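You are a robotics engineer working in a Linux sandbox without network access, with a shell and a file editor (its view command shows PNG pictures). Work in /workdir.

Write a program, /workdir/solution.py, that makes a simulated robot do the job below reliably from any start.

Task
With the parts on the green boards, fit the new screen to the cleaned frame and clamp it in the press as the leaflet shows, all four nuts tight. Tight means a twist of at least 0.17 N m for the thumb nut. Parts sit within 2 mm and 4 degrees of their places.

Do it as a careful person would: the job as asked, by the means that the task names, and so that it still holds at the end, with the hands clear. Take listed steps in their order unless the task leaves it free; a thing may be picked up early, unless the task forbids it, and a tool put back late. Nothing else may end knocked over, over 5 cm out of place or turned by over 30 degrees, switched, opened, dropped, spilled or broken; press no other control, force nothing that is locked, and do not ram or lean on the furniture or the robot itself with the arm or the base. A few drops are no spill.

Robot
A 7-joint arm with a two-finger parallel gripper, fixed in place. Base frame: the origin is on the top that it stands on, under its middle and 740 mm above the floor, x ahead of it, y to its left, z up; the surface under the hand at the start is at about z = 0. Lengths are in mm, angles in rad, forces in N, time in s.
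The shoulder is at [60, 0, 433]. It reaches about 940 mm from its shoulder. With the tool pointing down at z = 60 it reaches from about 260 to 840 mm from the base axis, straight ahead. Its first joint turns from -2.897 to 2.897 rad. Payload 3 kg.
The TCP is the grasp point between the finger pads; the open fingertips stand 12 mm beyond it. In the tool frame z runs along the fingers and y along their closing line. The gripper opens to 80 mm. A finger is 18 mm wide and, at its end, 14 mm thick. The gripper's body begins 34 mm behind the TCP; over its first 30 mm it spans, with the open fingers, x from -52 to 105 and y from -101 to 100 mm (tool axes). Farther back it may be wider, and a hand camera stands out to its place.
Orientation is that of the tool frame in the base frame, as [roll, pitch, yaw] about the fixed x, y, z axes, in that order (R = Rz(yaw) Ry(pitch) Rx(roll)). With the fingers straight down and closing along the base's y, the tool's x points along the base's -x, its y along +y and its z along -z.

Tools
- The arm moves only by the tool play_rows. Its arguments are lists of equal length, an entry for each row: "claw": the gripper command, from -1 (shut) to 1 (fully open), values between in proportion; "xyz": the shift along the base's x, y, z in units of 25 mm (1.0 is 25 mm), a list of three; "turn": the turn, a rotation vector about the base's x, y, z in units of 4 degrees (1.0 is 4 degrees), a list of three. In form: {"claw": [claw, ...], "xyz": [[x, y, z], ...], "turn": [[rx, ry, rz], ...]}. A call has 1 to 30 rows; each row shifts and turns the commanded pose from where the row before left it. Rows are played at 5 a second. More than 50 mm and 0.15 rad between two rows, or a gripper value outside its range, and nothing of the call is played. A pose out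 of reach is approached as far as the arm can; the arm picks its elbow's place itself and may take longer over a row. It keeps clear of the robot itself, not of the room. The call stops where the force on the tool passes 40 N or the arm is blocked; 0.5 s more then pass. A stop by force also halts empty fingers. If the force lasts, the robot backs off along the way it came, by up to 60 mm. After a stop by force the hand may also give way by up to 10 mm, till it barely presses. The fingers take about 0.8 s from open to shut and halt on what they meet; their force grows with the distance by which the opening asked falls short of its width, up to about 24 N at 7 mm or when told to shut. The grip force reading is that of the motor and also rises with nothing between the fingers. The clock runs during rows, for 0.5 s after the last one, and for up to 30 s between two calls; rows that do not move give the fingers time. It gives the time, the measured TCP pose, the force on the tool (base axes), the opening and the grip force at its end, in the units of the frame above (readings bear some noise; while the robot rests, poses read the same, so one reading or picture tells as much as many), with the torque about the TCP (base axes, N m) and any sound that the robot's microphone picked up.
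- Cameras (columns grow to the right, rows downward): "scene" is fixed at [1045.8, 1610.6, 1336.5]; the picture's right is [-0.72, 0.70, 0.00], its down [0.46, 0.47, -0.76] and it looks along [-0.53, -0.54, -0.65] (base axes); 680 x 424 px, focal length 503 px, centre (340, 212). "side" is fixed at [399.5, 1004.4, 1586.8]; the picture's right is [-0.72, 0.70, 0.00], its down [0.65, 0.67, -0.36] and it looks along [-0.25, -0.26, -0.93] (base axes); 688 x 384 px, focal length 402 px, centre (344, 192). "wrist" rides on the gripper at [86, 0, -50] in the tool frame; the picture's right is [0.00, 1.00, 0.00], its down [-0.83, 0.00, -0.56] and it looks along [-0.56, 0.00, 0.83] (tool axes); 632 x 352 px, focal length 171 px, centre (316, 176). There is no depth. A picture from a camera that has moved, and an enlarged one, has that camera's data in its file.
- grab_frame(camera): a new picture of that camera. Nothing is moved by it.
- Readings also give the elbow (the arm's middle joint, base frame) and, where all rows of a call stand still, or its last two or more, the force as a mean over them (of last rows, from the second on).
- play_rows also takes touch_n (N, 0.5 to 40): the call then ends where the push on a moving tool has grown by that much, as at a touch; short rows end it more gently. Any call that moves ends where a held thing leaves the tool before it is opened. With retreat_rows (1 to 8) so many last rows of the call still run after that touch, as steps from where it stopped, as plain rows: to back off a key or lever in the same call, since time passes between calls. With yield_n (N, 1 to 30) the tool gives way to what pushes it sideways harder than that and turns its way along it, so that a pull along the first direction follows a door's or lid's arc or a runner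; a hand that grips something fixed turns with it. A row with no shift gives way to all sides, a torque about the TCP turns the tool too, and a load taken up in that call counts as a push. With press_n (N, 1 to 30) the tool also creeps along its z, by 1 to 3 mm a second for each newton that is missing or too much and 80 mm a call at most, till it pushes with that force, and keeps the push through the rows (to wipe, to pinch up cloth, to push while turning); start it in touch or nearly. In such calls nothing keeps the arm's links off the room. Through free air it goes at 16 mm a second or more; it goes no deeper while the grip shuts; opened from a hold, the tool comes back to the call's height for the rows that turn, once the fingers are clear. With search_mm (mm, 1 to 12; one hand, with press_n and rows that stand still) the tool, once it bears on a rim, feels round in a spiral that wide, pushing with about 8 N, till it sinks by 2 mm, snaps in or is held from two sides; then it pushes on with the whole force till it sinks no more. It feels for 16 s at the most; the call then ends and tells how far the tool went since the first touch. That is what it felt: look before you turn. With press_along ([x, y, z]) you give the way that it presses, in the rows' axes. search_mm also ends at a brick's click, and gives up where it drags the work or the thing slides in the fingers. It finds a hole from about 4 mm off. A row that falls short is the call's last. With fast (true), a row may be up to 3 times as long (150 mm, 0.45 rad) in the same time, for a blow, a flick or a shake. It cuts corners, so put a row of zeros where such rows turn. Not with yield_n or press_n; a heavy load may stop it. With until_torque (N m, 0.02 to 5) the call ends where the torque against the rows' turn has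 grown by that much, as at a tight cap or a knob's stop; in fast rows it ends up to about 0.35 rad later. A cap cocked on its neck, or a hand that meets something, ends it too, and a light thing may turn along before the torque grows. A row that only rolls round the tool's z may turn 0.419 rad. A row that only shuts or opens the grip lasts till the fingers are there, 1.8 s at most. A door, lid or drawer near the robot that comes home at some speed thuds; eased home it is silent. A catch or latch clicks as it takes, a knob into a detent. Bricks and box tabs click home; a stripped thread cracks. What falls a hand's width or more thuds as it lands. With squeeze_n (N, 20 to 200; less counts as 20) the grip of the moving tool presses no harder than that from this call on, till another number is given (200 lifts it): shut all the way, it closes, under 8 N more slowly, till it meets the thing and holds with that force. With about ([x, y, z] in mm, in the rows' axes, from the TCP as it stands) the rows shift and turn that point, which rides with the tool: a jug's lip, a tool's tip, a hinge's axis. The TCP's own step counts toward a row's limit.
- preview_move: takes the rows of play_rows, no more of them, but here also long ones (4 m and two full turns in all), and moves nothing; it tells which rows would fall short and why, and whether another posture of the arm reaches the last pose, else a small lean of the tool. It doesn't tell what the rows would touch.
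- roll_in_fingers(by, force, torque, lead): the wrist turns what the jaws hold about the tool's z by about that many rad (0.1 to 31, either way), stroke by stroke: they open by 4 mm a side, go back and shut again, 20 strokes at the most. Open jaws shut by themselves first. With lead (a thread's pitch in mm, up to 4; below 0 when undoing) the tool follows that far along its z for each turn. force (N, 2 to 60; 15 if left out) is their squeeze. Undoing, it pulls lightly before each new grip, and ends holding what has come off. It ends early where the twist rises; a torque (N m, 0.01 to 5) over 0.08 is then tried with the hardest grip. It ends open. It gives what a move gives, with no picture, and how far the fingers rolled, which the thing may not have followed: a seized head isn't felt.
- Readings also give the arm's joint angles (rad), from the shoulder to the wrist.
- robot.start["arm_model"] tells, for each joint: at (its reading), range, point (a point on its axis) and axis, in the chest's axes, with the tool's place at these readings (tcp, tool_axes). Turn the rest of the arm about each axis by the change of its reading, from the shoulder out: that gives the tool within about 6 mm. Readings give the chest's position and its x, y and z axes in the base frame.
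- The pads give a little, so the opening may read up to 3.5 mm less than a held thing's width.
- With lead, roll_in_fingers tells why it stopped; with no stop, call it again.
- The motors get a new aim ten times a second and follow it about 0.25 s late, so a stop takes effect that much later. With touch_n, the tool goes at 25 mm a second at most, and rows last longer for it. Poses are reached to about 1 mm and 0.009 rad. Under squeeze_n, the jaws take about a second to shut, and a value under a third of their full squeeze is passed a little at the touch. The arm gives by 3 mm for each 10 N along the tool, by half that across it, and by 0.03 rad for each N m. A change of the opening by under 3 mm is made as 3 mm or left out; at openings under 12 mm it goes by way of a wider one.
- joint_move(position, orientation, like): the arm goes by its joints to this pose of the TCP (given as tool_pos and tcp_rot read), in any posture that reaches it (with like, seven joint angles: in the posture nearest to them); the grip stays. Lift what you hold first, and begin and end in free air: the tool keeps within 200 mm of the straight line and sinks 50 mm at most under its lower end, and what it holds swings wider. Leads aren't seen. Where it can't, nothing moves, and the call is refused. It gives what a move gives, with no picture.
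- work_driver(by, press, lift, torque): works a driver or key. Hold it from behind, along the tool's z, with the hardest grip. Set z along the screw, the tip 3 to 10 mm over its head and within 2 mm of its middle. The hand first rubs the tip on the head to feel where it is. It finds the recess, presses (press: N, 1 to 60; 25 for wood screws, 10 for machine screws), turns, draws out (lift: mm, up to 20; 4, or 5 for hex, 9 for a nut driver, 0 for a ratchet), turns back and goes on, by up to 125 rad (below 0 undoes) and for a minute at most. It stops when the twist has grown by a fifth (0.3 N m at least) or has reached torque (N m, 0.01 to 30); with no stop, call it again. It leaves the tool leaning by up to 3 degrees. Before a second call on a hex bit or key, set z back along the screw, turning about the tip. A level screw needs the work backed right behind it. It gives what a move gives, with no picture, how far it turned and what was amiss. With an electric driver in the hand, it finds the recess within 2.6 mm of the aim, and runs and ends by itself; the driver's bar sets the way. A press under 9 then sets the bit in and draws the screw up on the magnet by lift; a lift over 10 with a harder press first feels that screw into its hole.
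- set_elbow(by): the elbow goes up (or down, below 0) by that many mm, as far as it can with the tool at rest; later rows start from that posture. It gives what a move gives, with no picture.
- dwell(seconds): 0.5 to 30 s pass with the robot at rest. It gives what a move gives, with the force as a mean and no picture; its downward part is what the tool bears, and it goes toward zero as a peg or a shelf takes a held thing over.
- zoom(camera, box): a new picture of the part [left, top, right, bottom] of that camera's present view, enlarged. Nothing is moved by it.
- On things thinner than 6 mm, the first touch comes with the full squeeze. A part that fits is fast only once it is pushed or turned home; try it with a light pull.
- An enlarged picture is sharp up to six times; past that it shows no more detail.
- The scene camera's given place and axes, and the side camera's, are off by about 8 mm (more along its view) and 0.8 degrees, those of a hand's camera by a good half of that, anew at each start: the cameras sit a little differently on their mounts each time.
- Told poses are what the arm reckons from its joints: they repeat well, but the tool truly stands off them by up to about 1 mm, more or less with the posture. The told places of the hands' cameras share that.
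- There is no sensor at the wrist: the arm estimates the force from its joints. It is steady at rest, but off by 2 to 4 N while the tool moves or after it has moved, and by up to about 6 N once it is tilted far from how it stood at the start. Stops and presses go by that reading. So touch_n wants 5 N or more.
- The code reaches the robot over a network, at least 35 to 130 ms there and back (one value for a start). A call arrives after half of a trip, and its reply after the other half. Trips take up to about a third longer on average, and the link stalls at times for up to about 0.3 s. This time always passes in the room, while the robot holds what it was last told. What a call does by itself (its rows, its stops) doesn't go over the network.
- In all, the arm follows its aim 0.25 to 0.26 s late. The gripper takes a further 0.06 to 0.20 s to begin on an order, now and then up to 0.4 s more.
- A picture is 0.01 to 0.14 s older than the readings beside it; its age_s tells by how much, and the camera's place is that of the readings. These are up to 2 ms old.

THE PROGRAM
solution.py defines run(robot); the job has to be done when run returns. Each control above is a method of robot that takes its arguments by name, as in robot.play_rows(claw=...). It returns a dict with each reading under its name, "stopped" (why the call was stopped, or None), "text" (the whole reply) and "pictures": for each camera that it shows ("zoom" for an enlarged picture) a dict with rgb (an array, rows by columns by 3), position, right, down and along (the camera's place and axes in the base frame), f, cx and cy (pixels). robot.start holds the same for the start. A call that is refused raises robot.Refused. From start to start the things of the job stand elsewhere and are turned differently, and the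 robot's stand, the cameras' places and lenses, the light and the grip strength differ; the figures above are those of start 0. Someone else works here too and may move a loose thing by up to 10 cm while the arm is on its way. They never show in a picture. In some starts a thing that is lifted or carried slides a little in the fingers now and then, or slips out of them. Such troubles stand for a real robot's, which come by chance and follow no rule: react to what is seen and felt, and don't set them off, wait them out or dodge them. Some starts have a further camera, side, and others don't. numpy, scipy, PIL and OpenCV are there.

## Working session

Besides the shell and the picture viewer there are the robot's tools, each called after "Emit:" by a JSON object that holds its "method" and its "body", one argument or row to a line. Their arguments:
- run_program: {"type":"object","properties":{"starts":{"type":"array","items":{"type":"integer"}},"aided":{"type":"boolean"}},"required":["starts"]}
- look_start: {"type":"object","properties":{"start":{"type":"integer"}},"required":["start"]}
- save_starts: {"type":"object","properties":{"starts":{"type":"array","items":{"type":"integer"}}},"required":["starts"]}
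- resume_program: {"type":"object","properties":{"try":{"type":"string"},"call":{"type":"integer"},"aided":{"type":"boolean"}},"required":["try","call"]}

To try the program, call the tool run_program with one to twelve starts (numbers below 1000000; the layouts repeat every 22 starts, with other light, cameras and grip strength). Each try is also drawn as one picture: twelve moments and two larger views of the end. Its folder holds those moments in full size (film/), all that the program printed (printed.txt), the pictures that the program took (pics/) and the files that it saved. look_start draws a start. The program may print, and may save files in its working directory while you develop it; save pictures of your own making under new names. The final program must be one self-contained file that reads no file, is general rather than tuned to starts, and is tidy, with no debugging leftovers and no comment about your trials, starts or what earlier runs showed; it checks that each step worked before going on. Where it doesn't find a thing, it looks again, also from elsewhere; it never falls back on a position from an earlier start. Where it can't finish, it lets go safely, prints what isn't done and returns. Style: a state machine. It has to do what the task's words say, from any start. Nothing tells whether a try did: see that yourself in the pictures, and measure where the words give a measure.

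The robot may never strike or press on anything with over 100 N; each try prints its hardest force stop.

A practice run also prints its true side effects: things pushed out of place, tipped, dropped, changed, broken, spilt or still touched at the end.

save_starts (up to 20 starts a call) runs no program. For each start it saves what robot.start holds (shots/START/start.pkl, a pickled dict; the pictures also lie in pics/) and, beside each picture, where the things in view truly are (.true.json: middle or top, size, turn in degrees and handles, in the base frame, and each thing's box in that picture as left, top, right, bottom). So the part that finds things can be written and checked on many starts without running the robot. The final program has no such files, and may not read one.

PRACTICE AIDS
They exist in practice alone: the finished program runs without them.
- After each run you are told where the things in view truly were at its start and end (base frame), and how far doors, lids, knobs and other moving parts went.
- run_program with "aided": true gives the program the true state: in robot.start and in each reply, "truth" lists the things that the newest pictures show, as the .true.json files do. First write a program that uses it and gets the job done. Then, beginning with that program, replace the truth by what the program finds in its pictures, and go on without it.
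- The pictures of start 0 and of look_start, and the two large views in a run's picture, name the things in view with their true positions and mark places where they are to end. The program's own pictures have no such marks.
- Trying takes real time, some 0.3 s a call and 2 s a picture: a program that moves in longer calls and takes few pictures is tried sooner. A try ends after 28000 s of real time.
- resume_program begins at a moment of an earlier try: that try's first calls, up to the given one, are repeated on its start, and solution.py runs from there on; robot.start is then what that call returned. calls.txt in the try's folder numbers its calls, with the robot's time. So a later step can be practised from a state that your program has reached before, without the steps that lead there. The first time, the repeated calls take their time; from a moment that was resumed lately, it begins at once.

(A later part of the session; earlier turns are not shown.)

```bash
cd /workdir && cat src/g_hand.py src/h_arm.py src/i_bench.py
```

```text
# ----------------------------------------------------------------------------------------------
# The robot's own shape and reach.
# ----------------------------------------------------------------------------------------------

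TIP = 12.0
HAND_BOXES = [box((-32, -101, -110), (32, 101, -34)), box((-53, -35, -90), (-32, 35, -44)),
              box((32, -30, -100), (97, 30, -48)), box((97, -30, -100), (112, 30, -60)),
              box((-62, -62, -300), (62, 62, -110))]


def finger_boxes(opening, tip=TIP):
    steps = ((9, 0, 14.4, -6.5, tip), (10, 4, 20, -14, -6.5), (11, 8, 26, -34, -14))
    return [box((-x, side * (opening / 2 + inner), back), (x, side * (opening / 2 + outer), front))
            for x, inner, outer, back, front in steps for side in (1, -1)]


def finger_model(opening):
    """The edges of the fingers that the wrist camera sees, in the tool's frame."""
    lines = (((9.0, 9.39, -5.5), (9.0, 9.39, 8.2), Y, -1), ((8.87, 14.29, -5.5), (8.87, 14.29, 8.2), Y, 0),
             ((9.0, 1.5, 9.17), (9.0, 8.4, 9.17), Z, -1), ((-8.0, 1.5, -6.22), (-8.0, 7.0, -6.22), -Z, -1),
             ((9.2, 17.0, -8.63), (10.24, 23.51, -20.0), Y, 0))
    model = Model()
    for start, end, outward, contrast in lines:
        model += edge_model(np.linspace(start, end, 12), unit(np.subtract(end, start)), X, X, outward, 0, contrast)
    model += skin_model(np.linspace((9, 3, -4), (9, 7, 7), 8), X, DARK)
    model = model.at(shift(y=opening / 2))
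    return model + model.at(np.diag([1.0, -1, 1, 1]))


class Chain:
    """The arm's kinematics, for telling what is in easy reach."""

    def __init__(self, start):
        model, chest = start["arm_model"], np.array(start["chest position"])
        self.at, self.axes = np.array(model["at"]), unit(model["axis"])
        self.points = np.array(model["point"]) + chest
        self.low, self.high = np.transpose(model["range"])
        self.tool = pose(model["tcp"] + chest, Rotation.from_matrix(np.transpose(model["tool_axes"])).as_matrix())
        self.shoulder = self.points[0]

    def forward(self, joints):
        """The tool's pose and how it moves with each joint."""
        link, points, axes = np.eye(4), [], []
        rotations = Rotation.from_rotvec(self.axes * (joints - self.at)[:, None]).as_matrix()
        for rotation, point, axis in zip(rotations, self.points, self.axes):
            points.append(place(link, point))
            axes.append(link[:3, :3] @ axis)
            link = link @ pose(point - rotation @ point, rotation)
        tool = link @ self.tool
        return tool, np.c_[np.cross(axes, tool[:3, 3] - points), axes].T

    def polar(self, tool):
        """A tool pose as bearing, radius, height, the wrist's twist, and lean (three numbers)."""
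        away = tool[:3, 3] - self.shoulder
        lean = unit(np.cross(-Z, tool[:3, 2])) * np.radians(angle(-Z, tool[:3, 2]))
        yaw = heading(Rotation.from_rotvec(-lean).apply(-tool[:3, 0]))
        return np.r_[heading(away), np.hypot(*away[:2]), tool[2, 3], wrap(yaw - heading(away) - 45) + 45, lean]

    def unpolar(self, values):
        bearing, radius, height, twist = values[:4]
        position = self.shoulder * (1, 1, 0) + place(turn(Z, bearing), (radius, 0, height))
        return nudge(np.r_[position, values[4:]]) @ tool_down(bearing + twist)

    def twist_cost(self, tool):
        """Grows toward the ends of the wrist's turn, where the elbow would swing aside."""
        return max(abs(self.polar(tool)[3] - 45) - 100, 0) / 12

    def solve(self, goal):
        """Joint angles with the elbow up that hold the tool at a pose; None if it is out of reach."""
        values = self.polar(goal)
        joints = np.array([np.radians(values[0]), 0.5, 0, 2.0, 0, 0.7, -np.radians(values[3])])
        across = place(turn(Z, values[0]), Y)
        in_plane = self.unpolar(np.r_[values[:4], across * (across @ values[4:])])
        weights = np.array([1, 1, 1, 300, 300, 300])
        low, high = self.low + (0.1, 0.1, 0.1, 0.55, 0.1, 0.02, 0.15), self.high - (0.1, 0.1, 0.1, 0.02, 0.1, 0.1, 0.15)
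        for target, rounds in ((in_plane, 8), (goal, 30)):
            for _ in range(rounds):
                tool, change = self.forward(joints)
                error, change = difference(target, tool) * weights, change * weights[:, None]
                if np.linalg.norm(error) < 0.5:
                    break
                held = ((joints <= low) | (joints >= high)) * 1e4
                step = np.linalg.solve(change.T @ change + np.diag(50 + held), change.T @ error)
                joints = np.clip(joints + step * min(1, 0.4 / abs(step).max()), low, high)
        return joints if np.linalg.norm(error) < 0.5 else None


class Trouble(Exception):
    """Something didn't go as planned; the step is tried again."""


class Dropped(Trouble):
    """The held thing has left the fingers."""


class Arm:
    """Moves the tool and works the fingers. Every move starts from the measured pose."""

    def __init__(self, robot):
        self.robot, self.chain = robot, Chain(robot.start)
        self.claw, self.holding = 1.0, False
        self.read(robot.start)

    def read(self, reply):
        self.reply = reply
        self.tool = pose(reply["tool_pos"], Rotation.from_euler("xyz", reply["tcp_rot"]).as_matrix())
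        self.joints, self.opening = np.array(reply["joint angles"]), reply["opening"]
        self.force = np.array(reply["ft_force"])
        if self.holding and (self.opening < 2 or "left the" in (reply["stopped"] or "")):
            self.holding = False
            raise Dropped("the part has left the fingers")
        return reply["stopped"]

    def play(self, steps, **options):
        """Plays steps of six numbers as rows. Gives why they were stopped, if they were."""
        for first in range(0, len(steps), 30):
            rows = np.array(steps[first:first + 30])
            stopped = self.read(self.robot.play_rows(claw=[self.claw] * len(rows), xyz=(rows[:, :3] / 25).tolist(),
                                                     turn=(np.degrees(rows[:, 3:]) / 4).tolist(), **options))
            if stopped:
                return stopped
        return None

    def steps_through(self, goals, stride):
        steps, last = [], self.tool
        for goal in goals:
            step = difference(goal, last)
            count = int(max(np.linalg.norm(step[:3]) / stride, np.linalg.norm(step[3:]) / 0.14)) + 1
            steps, last = steps + [step / count] * count, goal
        return steps

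    def move(self, *goals, stride=48.0):
        """Moves through free air."""
        for way in (goals, goals[-1:]):
            stopped = self.play(self.steps_through(way, stride))
            if stopped:
                raise Trouble(f"a move was stopped: {stopped}")
            miss = np.linalg.norm(self.tool[:3, 3] - goals[-1][:3, 3])
            if miss < 3:
                return
            if miss > 15:
                break
        raise Trouble("a move fell short")

    def rise(self, height, stride=48.0):
        self.move(shift(z=height) @ self.tool, stride=stride)

    def feel(self, goal, stride=1.0, touch=7.0):
        """Moves slowly until it gets there or touches something. Tells whether it touched.

        The force is only an estimate, so a stop counts once the tool gets no farther on a second go.
        """
        for attempt in range(6):
            before = self.tool[:3, 3]
            stopped = self.play(self.steps_through([goal], stride), touch_n=touch)
            left, went = (np.linalg.norm(self.tool[:3, 3] - point) for point in (goal[:3, 3], before))
            if not stopped or left < 0.8:
                return bool(stopped) or left > 1.5
            if attempt and went < 1:
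                break
            stride = min(stride, 0.7)
        return True

    def press(self, force, rows=6, **options):
        """Pushes down with a force for a while, and eases off again. Gives the tool's pose under the push."""
        self.play([np.zeros(6)] * rows, press_n=force, press_along=[0, 0, -1], **options)
        pressed = self.tool
        self.play([np.r_[0, 0, 0.3 * np.clip(self.force[2] - 1, 0, force), 0, 0, 0]])
        return pressed

    def settle(self, goal, points, tolerance, tries=12, slack=0.5):
        """Corrects the pose until points of the tool's frame are within tolerance of their
        places sideways, and within slack in height."""
        for _ in range(tries):
            errors = place(goal, points) - place(self.tool, points)
            if np.hypot(*errors[:, :2].T).max() < tolerance and abs(errors[:, 2].mean()) < slack:
                return
            self.move(moved(self.tool, 0.8 * difference(goal, self.tool)))

    def set_opening(self, opening):
        claw, self.holding = float(np.clip(opening / 40 - 1, -1, 1)), False
        if claw != self.claw:
            self.claw = claw
            self.play([np.zeros(6)])

    def take_posture(self, goal):
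        """Goes by the joints to a pose in free air, with the elbow up."""
        joints = self.chain.solve(goal)
        if joints is not None:
            orientation = Rotation.from_matrix(goal[:3, :3]).as_euler("xyz")
            self.read(self.robot.joint_move(position=goal[:3, 3].tolist(), orientation=orientation.tolist(),
                                            like=joints.tolist()))

    def raise_elbow(self):
        if abs(self.joints[2]) > 0.3:
            self.read(self.robot.set_elbow(by=200))

    def can_follow(self, stations):
        """Asks the robot whether it could go through the stations, from where it is."""
        poses = [self.tool] + self.arcs(self.tool, stations, 200, 0.6)
        poses = [poses[int(round(i))] for i in np.linspace(0, len(poses) - 1, min(len(poses), 31))]
        rows = np.array([difference(b, a) for a, b in zip(poses, poses[1:])])
        try:
            reply = self.robot.preview_move(claw=[self.claw] * len(rows), xyz=(rows[:, :3] / 25).tolist(),
                                            turn=(np.degrees(rows[:, 3:]) / 4).tolist())
        except self.robot.Refused:
            return False
        return "fall short" not in reply["text"]

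    def arcs(self, start, stations, *strides):
        return [p for a, b in zip([start] + stations, stations) for p in self.arc(a, b, *strides)]

    def arc(self, start, goal, stride=44.0, turning_stride=0.135):
        """Poses that swing round the base from start to goal, the way that the wrist can turn."""
        a, b = self.chain.polar(start), self.chain.polar(goal)
        change = abs(b - a)
        length = np.linalg.norm((np.radians(change[0]) * max(a[1], b[1]), change[1], change[2]))
        turning = np.radians(abs((b - a)[0] + (b - a)[3])) + np.linalg.norm(change[4:])
        count = int(max(length / stride, turning / turning_stride)) + 1
        return [self.chain.unpolar(a + (b - a) * (i + 1) / count) for i in range(count)]


class Camera:
    """The wrist camera. Its true place on the hand is measured on the fingers and the press."""

    WIDE, MIDDLE = (120, 0, 512, 218), (160, 45, 472, 219)

    def __init__(self, arm):
        self.arm = arm
        self.lens = picture = arm.robot.start["pictures"]["wrist"]
        axes = Rotation.from_matrix(np.c_[picture["right"], picture["down"], picture["along"]]).as_matrix()
        self.mount = inverse(arm.tool) @ pose(picture["position"], axes)
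        self.white = white_of(picture)
        self.finger_views = []

    def view(self, picture):
        return View(picture, self.arm.tool @ self.mount, self.arm.tool, self.white)

    def zoom(self, bounds):
        return self.view(self.arm.robot.zoom(camera="wrist", box=[float(b) for b in bounds])["pictures"]["zoom"])

    def shoot(self, points):
        """An enlarged picture that holds the given points."""
        whole = self.view(self.lens)
        pixels = np.clip(whole.project(np.asarray(points)), 0, whole.size)
        shape = whole.size / whole.size[0]
        size = shape * np.clip((np.ptp(pixels, axis=0) / shape).max(), whole.size[0] / 6, whole.size[0])
        corner = np.clip((pixels.min(0) + pixels.max(0) - size) / 2, 0, whole.size - size)
        return self.zoom(np.r_[corner, corner + size])

    def shoot_around(self, middle, radius):
        return self.shoot(middle + radius * np.array([X, -X, Y, -Y]) @ self.arm.tool[:3, :3].T)

    def look_at_fingers(self):
        """Keeps a picture of the empty fingers, and sets the camera's place by it."""
        fingers = finger_model(self.arm.opening)
        view = self.shoot(place(self.arm.tool, fingers.edges[:, POINT] * (1, 1.25, 1.6)))
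        view.camera, view.tool, where = self.mount, np.eye(4), np.eye(4)
        if not self.finger_views:
            front = pose((9, 0, 0), np.c_[Y, Z, X])
            where = search(fingers.at(inverse(front)), [view], front, [np.eye(4)], (14, 18, 18), 1.0)[0][1] @ inverse(front)
        where, _ = fit(fingers, where, [view], (2, 1.5, 1, 0.7, 0.5), (30, 30, 30, 0.005, 0.005, 0.005))
        self.mount = inverse(where) @ self.mount
        self.finger_views.append((view, fingers))

    def calibrate(self, model, where, views, reaches):
        """Fits the camera's place and the pose of a level thing together. Gives that pose."""
        for reach in reaches:
            matrix, pull = np.diag([0.01, 0.01, 0.01, 10, 10, 10, 0.01, 0.01, 0.01, 1e9, 1e9, 10]), np.zeros(12)
            for view, thing, moves in [(v, model.at(where), 1) for v in views] + [(*f, 0) for f in self.finger_views]:
                view.camera = view.tool @ self.mount
                points, planes, errors, weights = edge_equations(view, thing, reach if moves else 0.5)
                own = -lever(place(inverse(view.tool), points), planes @ view.tool[:3, :3], self.mount[:3, 3])
                change = np.c_[own, moves * lever(points, planes, where[:3, 3])]
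                weights = weights * (min(view.scale(where[:3, 3]) / 2, 1) ** 2 if moves else 10)
                matrix += change.T @ (change * weights[:, None])
                pull -= change.T @ (weights * errors)
            step = np.linalg.solve(matrix, pull)
            self.mount, where = moved(self.mount, step[:6]), upright(moved(where, step[6:]))
        for view in views:
            view.camera = view.tool @ self.mount
        return where


# ----------------------------------------------------------------------------------------------
# What stands on the bench, as points, and ways through the room that keep clear of it.
# ----------------------------------------------------------------------------------------------

STAND = box((-215, -145, 65), (155, 220, 105))


def thinned(points, cell):
    return points[np.unique(np.round(points / cell), axis=0, return_index=True)[1]]


def near(points, middle, radius):
    return points[np.hypot(*(points - middle)[:, :2].T) < radius]


def agreed(clouds, radius):
    """The points that the relief of another view bears out."""
    trees = [cKDTree(cloud) for cloud in clouds]
    kept = []
    for cloud in clouds:
        near = sum(np.isfinite(tree.query(cloud, [3], distance_upper_bound=radius)[0][:, 0]) for tree in trees)
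        kept.append(cloud[near >= 2])
    return np.vstack(kept)


def clusters(points, gap):
    """The points in groups that lie more than a gap apart."""
    pairs = cKDTree(points).query_pairs(gap, output_type="ndarray")
    links = coo_matrix((np.ones(len(pairs)), pairs.T), (len(points),) * 2)
    count, labels = connected_components(links, directed=False)
    return [points[labels == label] for label in range(count)]


def tall_things(points):
    """The outsides of leaflets and other large things, closed down to the bench."""
    hulls = [np.zeros((0, 3))]
    points = thinned(points[(points[:, 2] > 28) & (distance_to(points, [STAND]) > 25)], 5)
    for group in clusters(points, 12):
        if (group[:, 2] > 80).sum() > 100:
            hull = ConvexHull(np.vstack([group, group * (1, 1, 0)]), qhull_options="QJ")
            low, high = hull.min_bound - 20, hull.max_bound + 20
            cells = np.mgrid[low[0]:high[0]:7, low[1]:high[1]:7, 20:high[2]:7].reshape(3, -1).T
            outside = np.full(len(cells), -np.inf)
            for face in hull.equations:
                outside = np.maximum(outside, cells @ face[:3] + face[3])
            hulls.append(cells[abs(outside) < 5])
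    return np.vstack(hulls)


def box_skin(middle, half, step):
    outline = rectangle(2 * half[0], 2 * half[1])
    return place(middle, (wall(outline, -half[2], half[2], step) + patch(outline, half[2], step)).skin[:, POINT])


def robot_skin(shoulder):
    """The stand and the arm's foot."""
    return np.vstack([box_skin(*STAND, 8), wall(circle(150, shoulder[:2]), 105, shoulder[2] + 70, 12).skin[:, POINT]])


def lowest(tool, boxes):
    return min(place(tool, middle[:3, 3])[2] - abs(tool[2, :3] @ middle[:3, :3]) @ half for middle, half in boxes)


def clearance(tool, boxes, points, limit):
    """How far boxes of the tool's frame are from the bench and from points, up to a limit."""
    bottom = lowest(tool, boxes)
    local = place(inverse(tool), points[points[:, 2] > bottom - limit])
    result = min(bottom, limit)
    for middle, half in boxes:
        near = local[(abs(local - middle[:3, 3]) < abs(middle[:3, :3]) @ half + limit).all(1)]
        result = distance_to(near, [(middle, half)]).min(initial=result)
    return result
```

```bash
cd /workdir && cat src/j_scout.py src/k_grips.py
```

```text
class Scout:
    """Looks at the bench, keeps its map, and takes the hand from place to place."""

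    HEADROOM = 60.0

    def __init__(self, arm, camera):
        self.arm, self.camera = arm, camera
        self.press = None
        self.tall = robot_skin(arm.chain.shoulder)
        self.low = np.zeros((0, 3))
        self.fitted = []
        self.surveys = []

    def press_points(self):
        """The press with all that has been fitted to it."""
        return np.vstack([place(self.press, PRESS_POINTS)] + [place(where, part.points) for part, where in self.fitted])

    def over(self, tool, height):
        """Two poses over a pose: the same, raised as far toward a height as the arm can, and one to
        swing from. That one keeps off the base, and doesn't lean where the wrist would flip."""
        chain = self.arm.chain
        values = chain.polar(tool)
        raised = [shift(z=rise) @ tool for rise in np.linspace(max(height - tool[2, 3], 0), 0, 6)]
        first = raised[0] if values[1] > 330 else next((p for p in raised if chain.solve(p) is not None), tool)
        values[1:3] = np.maximum(values[1:3], (300, height))
        values[4:] *= values[1] > 640
        return [first, chain.unpolar(values)]

    def way(self, start, goal, boxes, margin=10.0):
        """The stations of the lowest clear way between two poses; None if there is none."""
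        ends = [start, goal, self.over(start, 0)[1], self.over(goal, 0)[1]]
        headroom = self.HEADROOM + 10 * any(part is PLATE for part, _ in self.fitted)
        base = max(p[2, 3] - lowest(p, boxes) for p in ends) + headroom
        room = min(clearance(p, boxes, self.tall, margin) for p in (start, goal))
        for height in np.arange(max(base, min(start[2, 3], goal[2, 3])), 480, 30):
            stations = self.over(start, height) + self.over(goal, height)[::-1]
            if all(clearance(p, boxes, self.tall, margin) >= room for p in self.arm.arcs(start, stations, 15)):
                return stations + [goal]
        return None

    def can_visit(self, goals, boxes):
        """Whether there is a clear way through the goals that the arm can follow."""
        ways = [self.way(before, goal, boxes) for before, goal in zip([self.arm.tool] + goals, goals)]
        return None not in ways and self.arm.can_follow(sum(ways, []))

    def hand(self, load=()):
        return HAND_BOXES + finger_boxes(self.arm.opening) + list(load)

    def travel(self, goal, load=(), opening=None):
        """Goes up, across and down to a pose. The fingers may be set to an opening on top."""
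        arm = self.arm
        stations = self.way(arm.tool, goal, self.hand(load))
        if stations is None:
            raise Trouble("there is no clear way")
        if stations[0][2, 3] > arm.tool[2, 3] + 3:
            arm.move(stations[0])
        poses = [arm.tool] + arm.arcs(arm.tool, stations[1:-1])
        arm.move(*[p for last, p in zip(poses, poses[1:]) if abs(difference(p, last)).max() > 0.02] or stations[-2:-1])
        arm.raise_elbow()
        if opening is not None:
            arm.set_opening(opening)
        if stations[-2][2, 3] > goal[2, 3] + 1:
            arm.move(goal, stride=30)

    def eye_at(self, point, yaw, pitch):
        """The tool's pose that has the camera at a point."""
        turned = tool_down(yaw, pitch)
        return shift(*(point - place(turned, self.camera.mount[:3, 3]))) @ turned

    def find_press(self):
        arm, camera = self.arm, self.camera
        arm.rise(max(400 - arm.tool[2, 3], 0))
        first = arm.chain.polar(arm.tool)[0]
        for bearing in sorted((first, 0, 60, -60, 120, -120), key=lambda b: abs(b - first)):
            arm.take_posture(arm.chain.unpolar(np.r_[bearing, 450, 430, 0, 0, 0, 0]) @ turn(Y, 12))
            view = camera.zoom((60, 0, 572, 212))
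            below = pose((*view.eye[:2], 12)) @ turn(Z, bearing) @ shift(x=120)
            for _, guess in search(PRESS, [view], below, leans([Z], range(0, 360, 5)), (330, 550, 0), 5.0, 3):
                close = camera.shoot_around(guess[:3, 3], 125)
                turns = leans([Z], np.r_[-8:9:2, 172:189:2])
                _, guess = search(PRESS, [close], guess, turns, (16, 16, 6), 2.0)[0]
                where, score = fit(PRESS, guess, [close], (4, 3, 2, 1.5, 1), (30, 30, 5, 0.003, 0.003, 1))
                if score > 0.4:
                    self.press = upright(where)
                    return
        raise Trouble("the press isn't to be seen")

    def overhead(self, eye, pitch):
        """A clear and reachable pose near the one that has the camera at a point; None if there is none."""
        tool = self.eye_at(eye, heading(-self.press[:3, 1]), pitch)
        away = (tool[:3, 3] - self.arm.chain.shoulder) * (1, 1, 0)
        tool = shift(*(unit(away) * np.clip(np.linalg.norm(away), 300, 760) - away)) @ tool
        for _ in range(12):
            if self.arm.chain.solve(tool) is None:
                tool = shift(*(unit(away) * (20 if np.linalg.norm(away) < 450 else -20))) @ tool
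            elif clearance(tool, self.hand(), self.tall, 20) < 20:
                tool = shift(z=30) @ tool
            else:
                return tool
        return None

    def pictures_from(self, eyes, pitch, bounds):
        views = []
        for tool in (self.overhead(eye, pitch) for eye in eyes):
            if tool is None or any(np.linalg.norm((tool - view.tool)[:3, 3]) < 40 for view in views):
                continue
            poses = self.arm.arc(self.arm.tool, tool)
            if views and all(clearance(p, self.hand(), self.tall, 15) >= 15 for p in poses):
                self.arm.move(*poses)
            else:
                self.travel(tool)
            views.append(self.camera.zoom(bounds))
        return views

    def fly_over(self, middle, columns, rows, height):
        spots = [(x, y, height) for i, y in enumerate(rows) for x in columns[::(-1) ** i]]
        eyes = place(pose(np.multiply(middle, (1, 1, 0)), self.press[:3, :3]), spots)
        return self.pictures_from(eyes, 25, self.camera.MIDDLE)

    def survey_bench(self, aside=0):
        """Flies over the whole bench and maps it. The first time, it also notes what stands tall."""
        views = self.fly_over(self.press[:3, 3] + aside, (-340, -160, 20, 200), (280, 140, 0, -140, -280), 420)
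        if not self.surveys:
            eyes = place(self.press, ((-60, 60, 420), (-130, 60, 460), (-130, 130, 410), (-200, 60, 420)))
            fronts = self.pictures_from(eyes, -18, self.camera.WIDE)
            self.press = self.camera.calibrate(PRESS, self.press, views + fronts, (6, 4, 3, 2, 1.5))
            self.tall = np.vstack([self.tall, tall_things(agreed(relief(fronts, np.arange(-10, 310, 4.0), 2), 6))])
        self.surveys.append(Survey(views, self.press[:3, 3], 620, bool(self.surveys)))
        self.low = thinned(agreed(self.surveys[-1].clouds, 3), 2)
        keep('survey', views, low=self.low, tall=self.tall, press=self.press)  #D

    def survey_around(self, middle, reach=170):
        """Looks over a part of the bench from lower down, and maps it anew."""
        views = self.fly_over(middle + 35 * self.press[:3, 1], (-90, 0, 90), (90, 0, -90), 250)
        if len(views) > 2:
            self.surveys.append(Survey(views, middle, reach, True))
            fresh = near(thinned(agreed(self.surveys[-1].clouds, 2.5), 2), middle, reach)
            self.low = np.vstack([self.low[np.hypot(*(self.low - middle)[:, :2].T) > reach], fresh])
            keep('around', views, middle=middle)  #D

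    def viewpoints(self, target, height, yaws=()):
        """Three clear and reachable poses from which the camera sees a point from different sides."""
        arm, boxes = self.arm, self.hand()
        now = heading(-arm.tool[:3, 0])
        patterns = ((0, ((-0.55, 0.4), (-0.55, -0.4), (0.03, 0))), (15, ((-0.45, 0.4), (-0.45, -0.4), (0.25, 0))),
                    (-20, ((-1.1, 0.35), (-1.1, -0.35), (-0.5, 0))))
        options = []
        for yaw, (pitch, offsets), aside, scale in itertools.product(
                yaws or now + np.arange(0, 360, 30), patterns, (0, 0.45, -0.45), (1, 1.25, 1.6, 2.2)):
            eyes = [target + place(turn(Z, yaw), (x, y + aside, 1)) * height * scale for x, y in offsets]
            tools = [self.eye_at(eye, yaw, pitch) for eye in eyes]
            cost = abs(wrap(yaw - now)) / 120 + abs(pitch) / 5 + 3 * abs(aside) + 6 * (scale - 1)
            options.append((cost + max(map(arm.chain.twist_cost, tools)), eyes, tools))
        for _, eyes, tools in sorted(options, key=lambda option: option[0]):
            if (all(clearance(shift(z=rise) @ tool, boxes, self.tall, 15) >= 15 for tool in tools for rise in (0, 50, 100))
                    and all(cKDTree(np.linspace(eye, target + 15 * Z, 40)).query(self.tall)[0].min() > 10 for eye in eyes)
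                    and all(arm.chain.solve(tool) is not None for tool in tools)):
                tools.sort(key=lambda tool: np.linalg.norm((tool - arm.tool)[:3, 3]))
                if self.can_visit(tools, boxes):
                    return tools
        raise Trouble("there is no place to look from")

    def inspect(self, target, large, yaws=()):
        """Three close pictures of a place, for a large part or a small one."""
        views = []
        for tool in self.viewpoints(target, 190 if large else 160, yaws):
            self.travel(tool)
            views.append(self.camera.shoot_around(target, 95 if large else 45))
        return views

    def measure_press(self):
        middle, camera = self.press[:3, 3], self.camera
        views = self.inspect(middle, True, [heading(-self.press[:3, 1]) + a for a in (0, 20, -20)])
        self.arm.set_opening(30)
        camera.look_at_fingers()
        self.arm.set_opening(80)
        views += self.inspect(middle, True, [heading(self.press[:3, 0]) + a for a in (0, 20, -20)])
        self.press = camera.calibrate(PRESS, self.press, views, (3, 2, 1.5, 1, 0.8, 0.6, 0.6))

    def forget(self, part, where):
        self.low = self.low[distance_to(self.low, [part.box(where)]) > 2.5]

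    def free_spots(self, radius, wish, taken):
        """Places on the bench, the nearest to a wish first, with nothing within a radius of them.
        taken: points that are known to belong to things."""
        local = place(inverse(self.press), self.low[abs(self.low[:, 2]) < 6])
        low, high = np.percentile(local, (1, 99), axis=0)
        spots = place(self.press, grid(*(np.arange(a + radius, b - radius, 12) for a, b in zip(low[:2], high[:2]))))
        spots = spots.reshape(-1, 3) * (1, 1, 0)
        things = np.vstack([self.low[self.low[:, 2] > 2.5], self.press_points(), self.tall, taken])
        room = cKDTree(things[:, :2]).query(spots[:, :2])[0] - radius
        plain = cKDTree(self.low[:, :2]).query(spots[:, :2])[0] - radius
        away = np.hypot(*(spots - self.arm.chain.shoulder)[:, :2].T)
        cost = np.linalg.norm(spots - wish, axis=1) + 4 * np.clip(25 - room, 0, None) + 4 * np.clip(-plain, 0, None)
        cost += 2 * np.maximum(abs(away - 540) - 80, 0)
        fine = (room > 0) & (away > 330) & (away < 740)
        return spots[fine][np.argsort(cost[fine])]


# ----------------------------------------------------------------------------------------------
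# Grips: how a part may be held so that it can be both taken up and set down.
# ----------------------------------------------------------------------------------------------

PLAY = 1.8


class Grip:
    """A way to hold a part: hold is the tool's pose in the part's frame, and gap is how far from
    the part the open fingers are."""

    def __init__(self, part, hold, width, gap, cost):
        self.part, self.hold, self.width, self.gap, self.cost = part, hold, width, gap, cost

    def load(self):
        """The part's box in the tool's frame."""
        return [self.part.box(inverse(self.hold))]

    def fingers(self, gap=None):
        """The room that the fingers take as they shut on the part from a gap away, or let it go."""
        shut, opened = finger_boxes(self.width + 1), finger_boxes(self.width + 2 * (gap or self.gap))
        return [(pose((a + b)[:3, 3] / 2), half + abs(a - b)[:3, 3] / 2) for (a, half), (b, _) in zip(shut, opened)]


def pad_places(part, breadth, pitch):
    """Places of the TCP beside a face of a part, for a hand pitched against it, with their costs."""
    bottom, top = part.body[2:]
    half = breadth / 2 if part.folds and part is not PLATE else 3.0
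    face = grid(np.linspace(-half, half, 41), np.linspace(bottom, top, 21))[..., [0, 2, 1]].reshape(-1, 3)
    face = place(turn(Y, -180 - pitch), face)
    wanted = min(2 * half, 18) * min(part.bite, top - bottom) / (2 * half * (top - bottom))
    offsets = (0, 10, -10, 20, -20, 32, -32) if half > 40 else (0, 2, -2, 4, -4, 6.5, -6.5)
    for offset in face[:, 0].mean() + np.array(offsets):
        beside = face[abs(face[:, 0] - offset) <= 9]
        for bite in part.bite * np.array([0.6, 0.8, 1, 1.25, 1.6]):
            depth = beside[:, 2].min(initial=1e3) + bite - TIP
            covered = beside[(beside[:, 2] < depth + TIP) & (beside[:, 2] > depth - 6.5)]
            share = len(covered) / len(face) / wanted
            if share > 0.25:
                aside = abs(covered[:, 0].mean() - face[:, 0].mean()) / (15 if half > 40 else 3)
                cost = 2.5 * abs(np.log(share)) + 0.5 * abs(np.log(bite / part.bite)) + aside
                yield (offset, 0, depth), cost + abs(covered[:, 0].mean() - offset) / 6


def grips(part, where):
    """All ways to hold a part from above."""
    found = []
    yaws = (0, 180) if part.large else (0, 90, 180, 270)
    if not part.folds or part is PLATE:
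        yaws = heading(where[2, :2]) + np.arange(0, 360, 15)
    places = {}
    for yaw in yaws:
        faced = where @ turn(Z, yaw)
        roll, plumb = abs(90 - angle(faced[:3, 1], Z)), np.degrees(np.arctan2(faced[2, 0], faced[2, 2]))
        breadth, width = part.body[:2] if round(yaw) % 180 == 0 else part.body[1::-1]
        pitches = (0, 8, -8, 16, -16, 26, -26) if abs(plumb) < 12 else np.arange(-180, 180, 7.5)
        for pitch in pitches:
            lean = wrap(pitch - plumb)
            if roll < 28 and -42 < lean < 56:
                if (breadth, pitch) not in places:
                    places[breadth, pitch] = list(pad_places(part, breadth, pitch))
                for position, cost in places[breadth, pitch]:
                    hold = tool_down(yaw, pitch) @ shift(*position)
                    cost += (abs(lean) + 2 * roll) / 25
                    found += [Grip(part, hold, width, 4, cost), Grip(part, hold, width, 2, cost + 1)]
    return found


def crowding(tool, boxes, points, margin):
    """How much points get in the way of boxes of the tool's frame."""
    local = place(inverse(tool), points[points[:, 2] > lowest(tool, boxes) - margin])
    return np.clip(1 - distance_to(local, boxes) / margin, 0, 2).sum()


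class Berth:
    """Where a part is to be set down: the poses that will do with their costs, the level on which
    the fingers would land, the points that they must keep clear of, and how far the part may drop."""

    def __init__(self, poses, floor, points, drop):
        self.poses, self.floor, self.drop = poses, floor, drop
        self.points = near(points, poses[0][1][:3, 3], 75)


def bench_berth(grip, where, spot):
    """A berth on the bench, in which a part that lies anyhow is as nearly upright as may be."""
    part, axis = grip.part, grip.hold[:3, 1]
    side = np.sign(np.cross(Z, where[:3, 2]) @ where[:3, :3] @ axis + 1e-9)
    poses = []
    for rest, beyond, yaw in itertools.product(part.rests, (0, 9, 18), range(0, 360, 45)):
        topples = part is STOP and rest == 0 and tilt(where) > 20
        if rest + beyond <= tilt(where) + 4 * (not beyond) and not topples:
            turned = turn(Z, yaw) @ turn(axis, side * (rest + beyond))
            lying = shift(*spot[:2], spot[2] - place(turned, part.points)[:, 2].min()) @ turned
            poses.append((rest / 10 + beyond / 8, lying))
    return Berth(poses or [(0, pose(spot - Z * part.low[2]))], spot[2] + 0.3, np.zeros((0, 3)), 0.5)


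class Planner:
    """Chooses grips."""

    def __init__(self, scout):
        self.scout, self.chain = scout, scout.arm.chain

    def strain(self, tool, points):
        """How awkward a pose is for the hand's body and for the arm; inf if it can't be taken."""
        if lowest(tool, HAND_BOXES) < 7 or clearance(shift(z=30) @ tool, HAND_BOXES, self.scout.tall, 8) < 8:
            return np.inf
        crowded = crowding(tool, HAND_BOXES, points, 6)
        if crowded > 12:
            return np.inf
        postures = [self.chain.solve(shift(z=rise) @ tool) for rise in (0, 50)]
        if any(joints is None for joints in postures):
            return np.inf
        wrist = max(abs(joints[4]) for joints in postures)
        return crowded / 4 + 2 * max(wrist - 1, 0) + self.chain.twist_cost(tool) / 2

    def shortfall(self, grip, tool, berth):
        """How far above its berth a part is when the fingers can go no lower."""
        fingers = grip.fingers(PLAY)
        least = max(berth.floor + 0.3 - lowest(tool, fingers), 0)
        for rise in np.arange(least, berth.drop + 0.01, 0.5):
            if clearance(shift(z=rise) @ tool, fingers, berth.points, 0.3) >= 0.3:
                return rise
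        return np.inf

    def choose(self, part, where, points, berths, barred=()):
        """The best grip on a part amid points, and the pose in which to set it down; None if there
        is none. berths gives the berth for a grip. Tool poses like the barred ones are avoided."""
        bottom = place(where, part.points)[:, 2].min()
        floor = max(bottom, 0) + 0.6 if bottom < 8 else bottom - 2
        points = near(points, where[:3, 3], 160)
        points = points[(distance_to(points, [part.box(where)]) > 2.5) & (points[:, 2] > min(bottom, 5) + 2)]
        solid_points = near(self.scout.press_points(), where[:3, 3], 160)
        close, solid_close = (near(cloud, where[:3, 3], 75) for cloud in (points, solid_points))
        best, choice, known = np.inf, None, {}
        for grip in sorted(grips(part, where), key=lambda grip: grip.cost):
            if grip.cost >= best:
                break
            tool, fingers = where @ grip.hold, grip.fingers()
            if lowest(tool, fingers) < floor or clearance(tool, fingers, solid_close, 0.3) < 0.3:
                continue
            cost = grip.cost + min(crowding(tool, fingers, close, 1.5) / 4, 8)
            cost += 3 * sum(abs(tool[:3, 1] @ other[:3, 1]) > 0.9 for other in barred)
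            cost += 3 * sum(abs(difference(tool, other)[3:]).max() < 0.1 for other in barred)
            cost += self.strain(tool, np.vstack([points, solid_points])) if cost < best else 0
            berth = berths(grip) if cost < best else None
            for extra, goal in berth.poses if berth else ():
                key = np.round(goal @ grip.hold, 2).tobytes() + bytes([int(grip.width)])
                if key not in known and cost + extra < best:
                    known[key] = self.awkwardness(grip, goal @ grip.hold, berth)
                if cost + extra + known.get(key, np.inf) < best:
                    best, choice = cost + extra + known[key], (grip, goal)
        if choice: say('plan', part.name, 'cost %.1f' % best, 'w', choice[0].width, 'gap', choice[0].gap, choice[0].hold[:3, 3], 'lean %.0f %.0f' % tuple(angle((w @ choice[0].hold)[:3, 2], -Z) for w in (where, choice[1])))  #D
        return choice

    def awkwardness(self, grip, tool, berth):
        lean = angle(tool[:3, 2], -Z)
        rise = self.shortfall(grip, tool, berth) if lean < 60 else np.inf
        if rise == np.inf:
            return rise
        points = np.vstack([near(self.scout.low, tool[:3, 3], 160), berth.points])
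        return lean / 15 + 2 * rise / max(berth.drop, 1) + self.strain(shift(z=rise) @ tool, points)
```

```bash
cd /workdir && for f in devtail.py base.py exp.py dev.py show.py calls.py truthtab.py; do echo "#### $f"; cat $f; done; ls runs
```

```text
#### devtail.py


# ---- development only
import pickle, time, traceback
np.set_printoptions(precision=2, suppress=True, linewidth=200)
LOG = []; VERBOSE = False
TRUTH = {}
CALLS = []
def pack(v): return dict(rgb=v.raw, f=v.f, centre=v.centre, camera=v.camera, tool=v.tool, white=v.white)
_vi = View.__init__
def _init(self, picture, camera, tool=None, white=(1., 1., 1.)):
    _vi(self, picture, camera, tool, white); self.raw = picture['rgb']; self.white = white
View.__init__ = _init
def keep(tag, views=(), **k): LOG.append(dict(tag=tag, views=[pack(v) for v in views], **k))
class Spy:
    def __init__(s, robot): s.r = robot; s.start = robot.start; s.Refused = robot.Refused; s.n = 0; s.note(robot.start); s.fix()
    def fix(s):
        if 'wrist' not in s.start.get('pictures', {}): s.start = {**s.start, 'pictures': s.grab_frame(camera='wrist')['pictures']}
    def note(s, r):
        T = r.get('truth', [])
        for t in T if isinstance(T, list) else T['things']: TRUTH[(t['name'], tuple(t['centre']))] = t
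    def __getattr__(s, name):
        def call(**k):
            r = getattr(s.r, name)(**k); s.n += 1; s.note(r)
            CALLS.append((s.n, name, {a: b for a, b in k.items() if a not in ('xyz', 'turn', 'claw')}, len(k.get('claw', ())), r.get('text')))
            if r.get('stopped') and VERBOSE: print('  call', s.n, name, 'STOP', r['stopped'][:90])
            return r
        return call
def save():
    with open('log.pkl', 'wb') as f: pickle.dump(dict(log=LOG, calls=CALLS, truth=list(TRUTH.values())), f)
#### base.py
NAMES={'end stop':STOP,'cleaned phone frame':FRAME,'fingerprint reader':READER,'earpiece':EARPIECE,'selfie camera':SELFIE,'replacement screen':SCREEN,'pressure pad':PAD,'stop sleeve':SLEEVE,'press plate':PLATE,'thumb nut':NUT}
S6=np.array([1,1,1,57.3,57.3,57.3])
def note(arm): return [l[:170] for l in arm.reply['text'].split('\n')[7:] if not l.startswith(('chest','elbow','joint','stops so','mean f'))]
def press_points():
    studs=sum((wall(circle(6,s),0,33,1.5)+patch(circle(6,s),33,1) for s in STUDS),Model())
    ribs=sum((patch(rectangle(18,3,0,c),6.3,1) for c in corners(31,32.5)),Model())
    return (studs+ribs).skin[:,POINT]
class W:
    def __init__(s,robot):
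        s.robot=robot; s.arm=Arm(robot); s.cam=Camera(s.arm); s.sc=Scout(s.arm,s.cam); s.pl=Planner(s.sc); s.fitted=[]
    def truth(s,name):
        T=s.arm.robot.grab_frame(camera='wrist')['truth']; T=T if isinstance(T,list) else T['things']
        return [(place(inverse(s.sc.press),t['centre']).round(1).tolist(),round(wrap(t['yaw']-heading(s.sc.press[:3,0]))),t['tilt']) for t in T if t['name']==name]
    def look(s,part,c):
        V=s.sc.inspect(np.array(c,float),*((95,190) if part.large else (45,160)))
        where,e=recognise(part,V,np.array(c,float))
        pts=thinned(agreed(relief(V,np.arange(-4,50,1.0),2),1.5),1.5); pts=pts[pts[:,2]>min(place(where,part.points)[:,2].min(),5)+1.5]; keep('look '+part.name,V,where=where)
        return where,e,pts,V
    def pick(s,grip,where):
        arm=s.arm; part=grip.part; tool=where@grip.hold
        s.sc.travel(tool@shift(z=-25)); arm.set_opening(grip.opening(GAP))
        v=s.cam.shoot(place(where,part.points*1.3)); fb=[(arm.tool@m,h) for m,h in finger_boxes(arm.opening,9.2)]
        w2,sc=fit(part.model,where,[v],(2,1.5,1,0.8,0.6),(3,3,0.05,0.002,0.002,0.05),fb)
        part is not SLEEVE and print('  pre',place(inverse(pose(axes=tool[:3,:3])),difference(w2,where)[:3]),difference(w2,where)[5]*57.3,round(sc,2)); keep('pre '+part.name,[v],where=w2)
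        arm.move(tool@shift(z=-part.bite-2)); t=arm.feel(tool,2,6)
        t or arm.settle(tool,[(0,0,12)],0.4,6,0.25)
        print('  at',t,place(inverse(tool),arm.tool[:3,3]),arm.force)
        arm.set_opening(0); print('  shut',arm.opening,arm.reply['finger_force'],arm.force,note(arm))
        hold=inverse(where)@arm.tool; hold=hold@shift(y=place(inverse(hold),np.zeros(3))[1]); grip.hold=pose(hold[:3,3],grip.hold[:3,:3])
        arm.rise(40,15); print('  up',arm.opening,arm.force,note(arm))
        s.inhand(grip)
    def inhand(s,grip):
        arm=s.arm; part=grip.part; w=inverse(grip.hold)
        v=s.cam.shoot(place(arm.tool@w,part.points*1.4)); fb=finger_boxes(arm.opening,9.2); vt=v.within(arm.tool)
        w2,sc=fit(part.model,w,[vt],(2,1.5,1,0.8,0.6,0.4),(0.15,0.5,0.15,0.01,0.02,0.01),fb)
        part.large and print('  inhand',difference(w2,w)*S6,round(sc,2),round(credence(part,w2,[vt],fb),2)); keep('hand '+part.name,[v],where=arm.tool@w2)
        grip.hold=inverse(w2)
    def put(s,grip,seat,search=0,push=0):
        arm=s.arm; part=grip.part
        s.sc.travel(shift(z=part.entry+6)@seat@grip.hold,grip.load()); s.inhand(grip)
        tool=seat@grip.hold; pts=place(inverse(grip.hold),[part.low*(1,1,1),part.high*(1,1,0)+part.low*(0,0,1)])
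        arm.settle(shift(z=part.entry+1.5)@tool,pts,0.3)
        def rel(): return difference(inverse(seat)@arm.tool@inverse(grip.hold),np.eye(4))*S6
        print('  above',rel())
        t=arm.feel(shift(z=-1)@tool,1.5 if part.entry>12 else 0.7,6); print('  down',t,rel(),arm.force)
        keep('down '+part.name,[s.cam.shoot(place(seat,part.points*1.8))],where=arm.tool@inverse(grip.hold))
        if search and rel()[2]>search:
            arm.play([np.zeros(6)]*10,press_n=10,search_mm=2,press_along=[0,0,-1]); print('  search',rel(),arm.force,note(arm))
        elif push:
            arm.play([np.zeros(6)]*8,press_n=push,press_along=[0,0,-1]); print('  push',rel(),arm.force,note(arm))
    def release(s,grip):
        arm=s.arm
        arm.set_opening(arm.opening+2*PLAY+1.5); print('  open',arm.opening,arm.force,note(arm)); arm.rise(50,15)
    def restore(s,fn):
        st=pickle.load(open(fn,'rb')); PN={p.name:p for p in NAMES.values()}
        s.sc.press=st['press']; s.cam.mount=st['mount']; s.cam.white=st['white']; s.fitted=[(PN[n],w) for n,w in st['fitted']]
    def store(s):
        with open('state.pkl','wb') as f: pickle.dump(dict(press=s.sc.press,mount=s.cam.mount,white=s.cam.white,fitted=[(p.name,x) for p,x in s.fitted]),f)
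    def probe(s,x,y,z,yaw=-90,n=5):
        arm=s.arm; P=s.sc.press; T=P@shift(x,y,z+12)@tool_down(yaw)
        s.sc.travel(shift(z=3)@T); arm.settle(shift(z=2)@T,[(0,0,12)],0.4); arm.play([np.zeros(6)]*10,press_n=n); r=place(inverse(P),arm.tool[:3,3])-(0,0,12); f=arm.force[2]; arm.rise(20); return r,f
    def relay(s,name,c,spot):
        part=NAMES[name]; where,e,pts,V=s.look(part,c); print('relay seen',where[:3,3]-c,round(e,2))
        b=Berth([pose((*spot[:2],-part.low[2]))@turn(Z,a) for a in range(0,360,45)],0.4,np.zeros((0,3)),1)
        grip,goal=s.pl.choose(part,where,pts,lambda g:b); print('  grip',round(grip.cost,2),grip.width,grip.hold[:3,3],'lean',round(angle(grip.hold[:3,2],-Z)))
        s.pick(grip,where); s.put(grip,goal); s.release(grip); return goal[:3,3]
    def do(s,name,c,seat,floor,search=0,push=0,free=False):
        part=NAMES[name]; print(name,'call',s.robot.n)
        where,e,pts,V=s.look(part,c); print('  seen',where[:3,3]-c,round(e,2),round(tilt(where),1))
        obst=np.vstack([place(s.sc.press,press_points())]+[place(w,p.points) for p,w in s.fitted])
        b=Berth([seat@k for k in part.like_turns()],floor,obst,part.drop); t=time.time()
        grip,goal=s.pl.choose(part,where,np.vstack([pts,s.sc.low]),lambda g:b)
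        print('  grip',round(grip.cost,2),grip.width,grip.hold[:3,3],'lean',round(angle(grip.hold[:3,2],-Z)),'seat yaw',round(wrap(heading(-(goal@grip.hold)[:3,0])-heading(s.sc.press[:3,0]))),'short',s.pl.shortfall(grip,goal@grip.hold,b),'%.1fs'%(time.time()-t))
        s.pick(grip,where); s.put(grip,goal,search,push)
        return grip,goal
    def check(s,name,goal):
        part=NAMES[name]; V=s.sc.inspect(goal[:3,3],*((95,190) if part.large else (45,160)))
        w,sc=fit(part.model,goal,V,(2,1.5,1,0.8,0.6),(3,3,3,0.1,0.1,0.1)); keep('check '+name,V,where=w)
        print('  check',difference(inverse(goal)@w,np.eye(4))*S6,round(sc,2),'truth',s.truth(name)); return w
#### exp.py
def run(robot):
    robot=Spy(robot); w=W(robot); arm,cam,sc=w.arm,w.cam,w.sc
    try:
        w.restore('/workdir/st020.pkl'); P=sc.press; F=upright(w.fitted[2][1])
        c=(418,410,16); arm.rise(60); arm.set_opening(80)
        g,goal=w.do('pressure pad',(429,-40,17),F@shift(0,0,FRAME_FLOOR+2+3.3),F[2,3]+FRAME_FLOOR+2,0,0); w.release(g); x=w.check('pressure pad',goal); w.fitted.append((PAD,x))
        arm.set_opening(0); print('probe',w.probe(0,0,16,n=3),w.probe(0,0,16,n=10)); arm.rise(60); arm.set_opening(80)
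        for c2,s in zip(((592,59,8),(303,-36,13),(361,-54,13),(504,40,8)),STUDS):
            g,goal=w.do('stop sleeve',c2,P@shift(*s,8),P[2,3],0,0); w.release(g); w.fitted.append((SLEEVE,goal))
        print(w.truth('stop sleeve'))
        g,goal=w.do('press plate',c,P@shift(0,0,31),P[2,3]+24,0,10); w.release(g); x=w.check('press plate',goal); w.fitted.append((PLATE,x))
    except Exception: traceback.print_exc()
    w.store(); save()
#### dev.py
import glob,pickle,time,os,sys
for _f in sorted(glob.glob('/workdir/src/[a-y]_*.py')): exec(compile(open(_f).read(),_f,'exec'))
from mont import mont
np.set_printoptions(precision=2, suppress=True, linewidth=200)
def toolpose(r): return pose(r['tool_pos'],Rotation.from_euler('xyz',r['tcp_rot']).as_matrix())
def cloudpic(pts,P,xr=(-620,520),yr=(-420,420),res=1.2,zmax=40):
    q=place(inverse(P),pts); im=np.zeros((int((yr[1]-yr[0])/res),int((xr[1]-xr[0])/res),3),'u1')
    o=np.argsort(pts[:,2]); z=pts[o,2]; q=q[o]
    v=np.where(z<zmax,z/zmax*170,170+(z-zmax)/(280-zmax)*85); col=cv2.applyColorMap(np.clip(v,0,255).astype('u1')[:,None],cv2.COLORMAP_TURBO)[:,0,::-1]
    u=((q[:,0]-xr[0])/res).astype(int); w=((yr[1]-q[:,1])/res).astype(int); k=(u>=0)&(u<im.shape[1]-1)&(w>=0)&(w<im.shape[0]-1)
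    for a in (0,1):
        for b in (0,1): im[w[k]+a,u[k]+b]=col[k]
    return im
def draw(view,model,scale=2,boxes=(),im=None,col=(255,0,0)):
    if im is None: im=cv2.resize(np.clip(view.rgb,0,255).astype('u1'),None,fx=scale,fy=scale,interpolation=cv2.INTER_CUBIC)
    for u in view.project(model.seen_from(view.eye,boxes)[0][:,POINT]):
        if abs(u).max()<5000: cv2.circle(im,tuple(int(round(x)) for x in ((u+.5)*scale-.5)*16),12,col,-1,cv2.LINE_AA,4)
    return im
def planeview(view,F,xr,yr,res,step=5,gamma=1):
    xs=np.arange(xr[0],xr[1],res); ys=np.arange(yr[1],yr[0],-res)
    uv=view.project(place(F,grid(xs,ys))).astype('f4')
    im=np.clip(cv2.remap(view.rgb,uv[...,0],uv[...,1],cv2.INTER_CUBIC),0,255); im=(255*(im/255.)**gamma).astype('u1'); ov=im.copy()
    if not step: return im
    for x in np.arange(np.ceil(xr[0]/step)*step,xr[1],step):
        u=int(round((x-xr[0])/res)); cv2.line(ov,(u,0),(u,im.shape[0]),(255,0,255),1); cv2.putText(im,f'{x:g}',(u+2,10),0,.4,(255,0,0))
    for y in np.arange(np.ceil(yr[0]/step)*step,yr[1],step):
        v=int(round((yr[1]-y)/res)); cv2.line(ov,(0,v),(im.shape[1],v),(255,0,255),1); cv2.putText(im,f'{y:g}',(2,v-2),0,.4,(255,0,0))
    return cv2.addWeighted(im,.8,ov,.2,0)
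def unpack(d):
    v=View(dict(rgb=d['rgb'],f=d['f'],cx=d['centre'][0]+.5,cy=d['centre'][1]+.5),d['camera'],d['tool'],d['white']); return v
def load(run):
    L=pickle.load(open(f'/workdir/runs/{run}/log.pkl','rb'))
    return L['log'],L['truth']
def views(e): return [unpack(d) for d in e['views']]
def u8(v): return np.clip(v.rgb,0,255).astype('u1')
#### show.py
exec(open('dev.py').read())
PARTS={p.name:p for p in (STOP,FRAME,READER,EARPIECE,SELFIE,SCREEN,PAD,SLEEVE,PLATE,NUT)}
NAMES={'end stop':STOP,'cleaned phone frame':FRAME,'fingerprint reader':READER,'earpiece':EARPIECE,'selfie camera':SELFIE,'replacement screen':SCREEN,'pressure pad':PAD,'stop sleeve':SLEEVE,'press plate':PLATE,'thumb nut':NUT}
L=load(sys.argv[1])[0]; ims=[]
for k,e in enumerate(L):
    if len(sys.argv)>2 and not any((a.isdigit() and int(a)==k) or (not a.isdigit() and a in e['tag']) for a in sys.argv[2:]): continue
    n=e['tag'].split(' ',1)[-1]; part=PARTS.get(n) or NAMES.get(n)
    for v in views(e)[:int(os.environ.get('NV',1))]:
        im=draw(v,part.model.at(e['where']),1) if part and 'where' in e and not os.environ.get('RAW') else u8(v)
        im=np.ascontiguousarray(im); cv2.putText(im,f"{k} {e['tag']}",(3,14),0,.55,(255,0,255),2); ims.append(im)
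mont(ims,'v/a.png',int(os.environ.get('C',3)),float(os.environ.get('SC',0.8)),label=False); print(len(ims))
#### calls.py
import pickle,sys
C=pickle.load(open(f'/workdir/runs/{sys.argv[1]}/log.pkl','rb'))['calls']
a=int(sys.argv[2]); b=int(sys.argv[3]) if len(sys.argv)>3 else None
for c in (C[a:b] if a<0 else [c for c in C if a<=c[0]<=(b or a)]): print(c[0],c[1],c[2] if c[1]!='zoom' else '',c[3],' | '.join(l.replace('joint angles','q').replace('tool_pos','p').replace('tcp_rot','r').replace('ft_force','F') for l in c[4].split('\n') if not l.startswith(('chest','elbow','joints allow','ft_torque','stops so')))[:420] if c[1]!='zoom' else '')
#### truthtab.py
import pickle,json,glob,numpy as np
def truth(i):
    T={}
    fs=glob.glob(f'runs/00[59]_start{i}/log.pkl')
    for f in fs:
        for t in pickle.load(open(f,'rb'))['truth']: T[(t['name'],tuple(t['centre']))]=t
    for f in glob.glob(f'shots/{i}/pics/*.true.json'):
        j=json.load(open(f)); j=j['things'] if isinstance(j,dict) else j
        for t in j: T[(t['name'],tuple(t['centre']))]=t
    return list(T.values())
if __name__=='__main__':
  ALL={}
  for i in range(20):
    T=truth(i); ALL[i]=T
    pad=[t for t in T if 'pad' in t['name']][0]; yaw=round(pad['yaw']/45)*45
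    f=np.array([np.cos(np.radians(yaw)),np.sin(np.radians(yaw)),0]); u=np.array([-f[1],f[0],0])
    c=np.array(pad['centre'])*[1,1,0]-f*88+u*180
    s=f'{i} h{yaw+90} c({c[0]:.0f},{c[1]:.0f}):'
    for t in sorted(T,key=lambda t:t['name']):
        d=np.array(t['centre'])-c; n=t['name'].split()[-1][:3]
        if n in('pad','ear','cam'): continue
        s+=f" {n}({d@u:.0f},{-d@f:.0f}"+(f",z{d[2]:.0f}" if n in('sto','rea') or d[2]>9 and n in('nut','sle') else '')+(f",T{t['tilt']}" if t['tilt']>1 else '')+')'
    print(s)
  pickle.dump(ALL,open('truth_all.pkl','wb'))
002_start0
003_start0
004_start0
005_start0
005_start1
005_start10
005_start11
005_start2
005_start3
005_start4
005_start5
005_start6
005_start7
005_start8
005_start9
006_start7
007_start7
008_start7
009_start12
009_start13
009_start14
009_start15
009_start16
009_start17
009_start18
009_start19
010_start0
011_start0
012_start0
012_start4
013_start15
014_start11
014_start13
014_start18
014_start19
014_start4
014_start6
014_start7
014_start9
015_start5
016_start5
017_start5
018_start5
019_start5
020_start5
021_start5
022_start5
```

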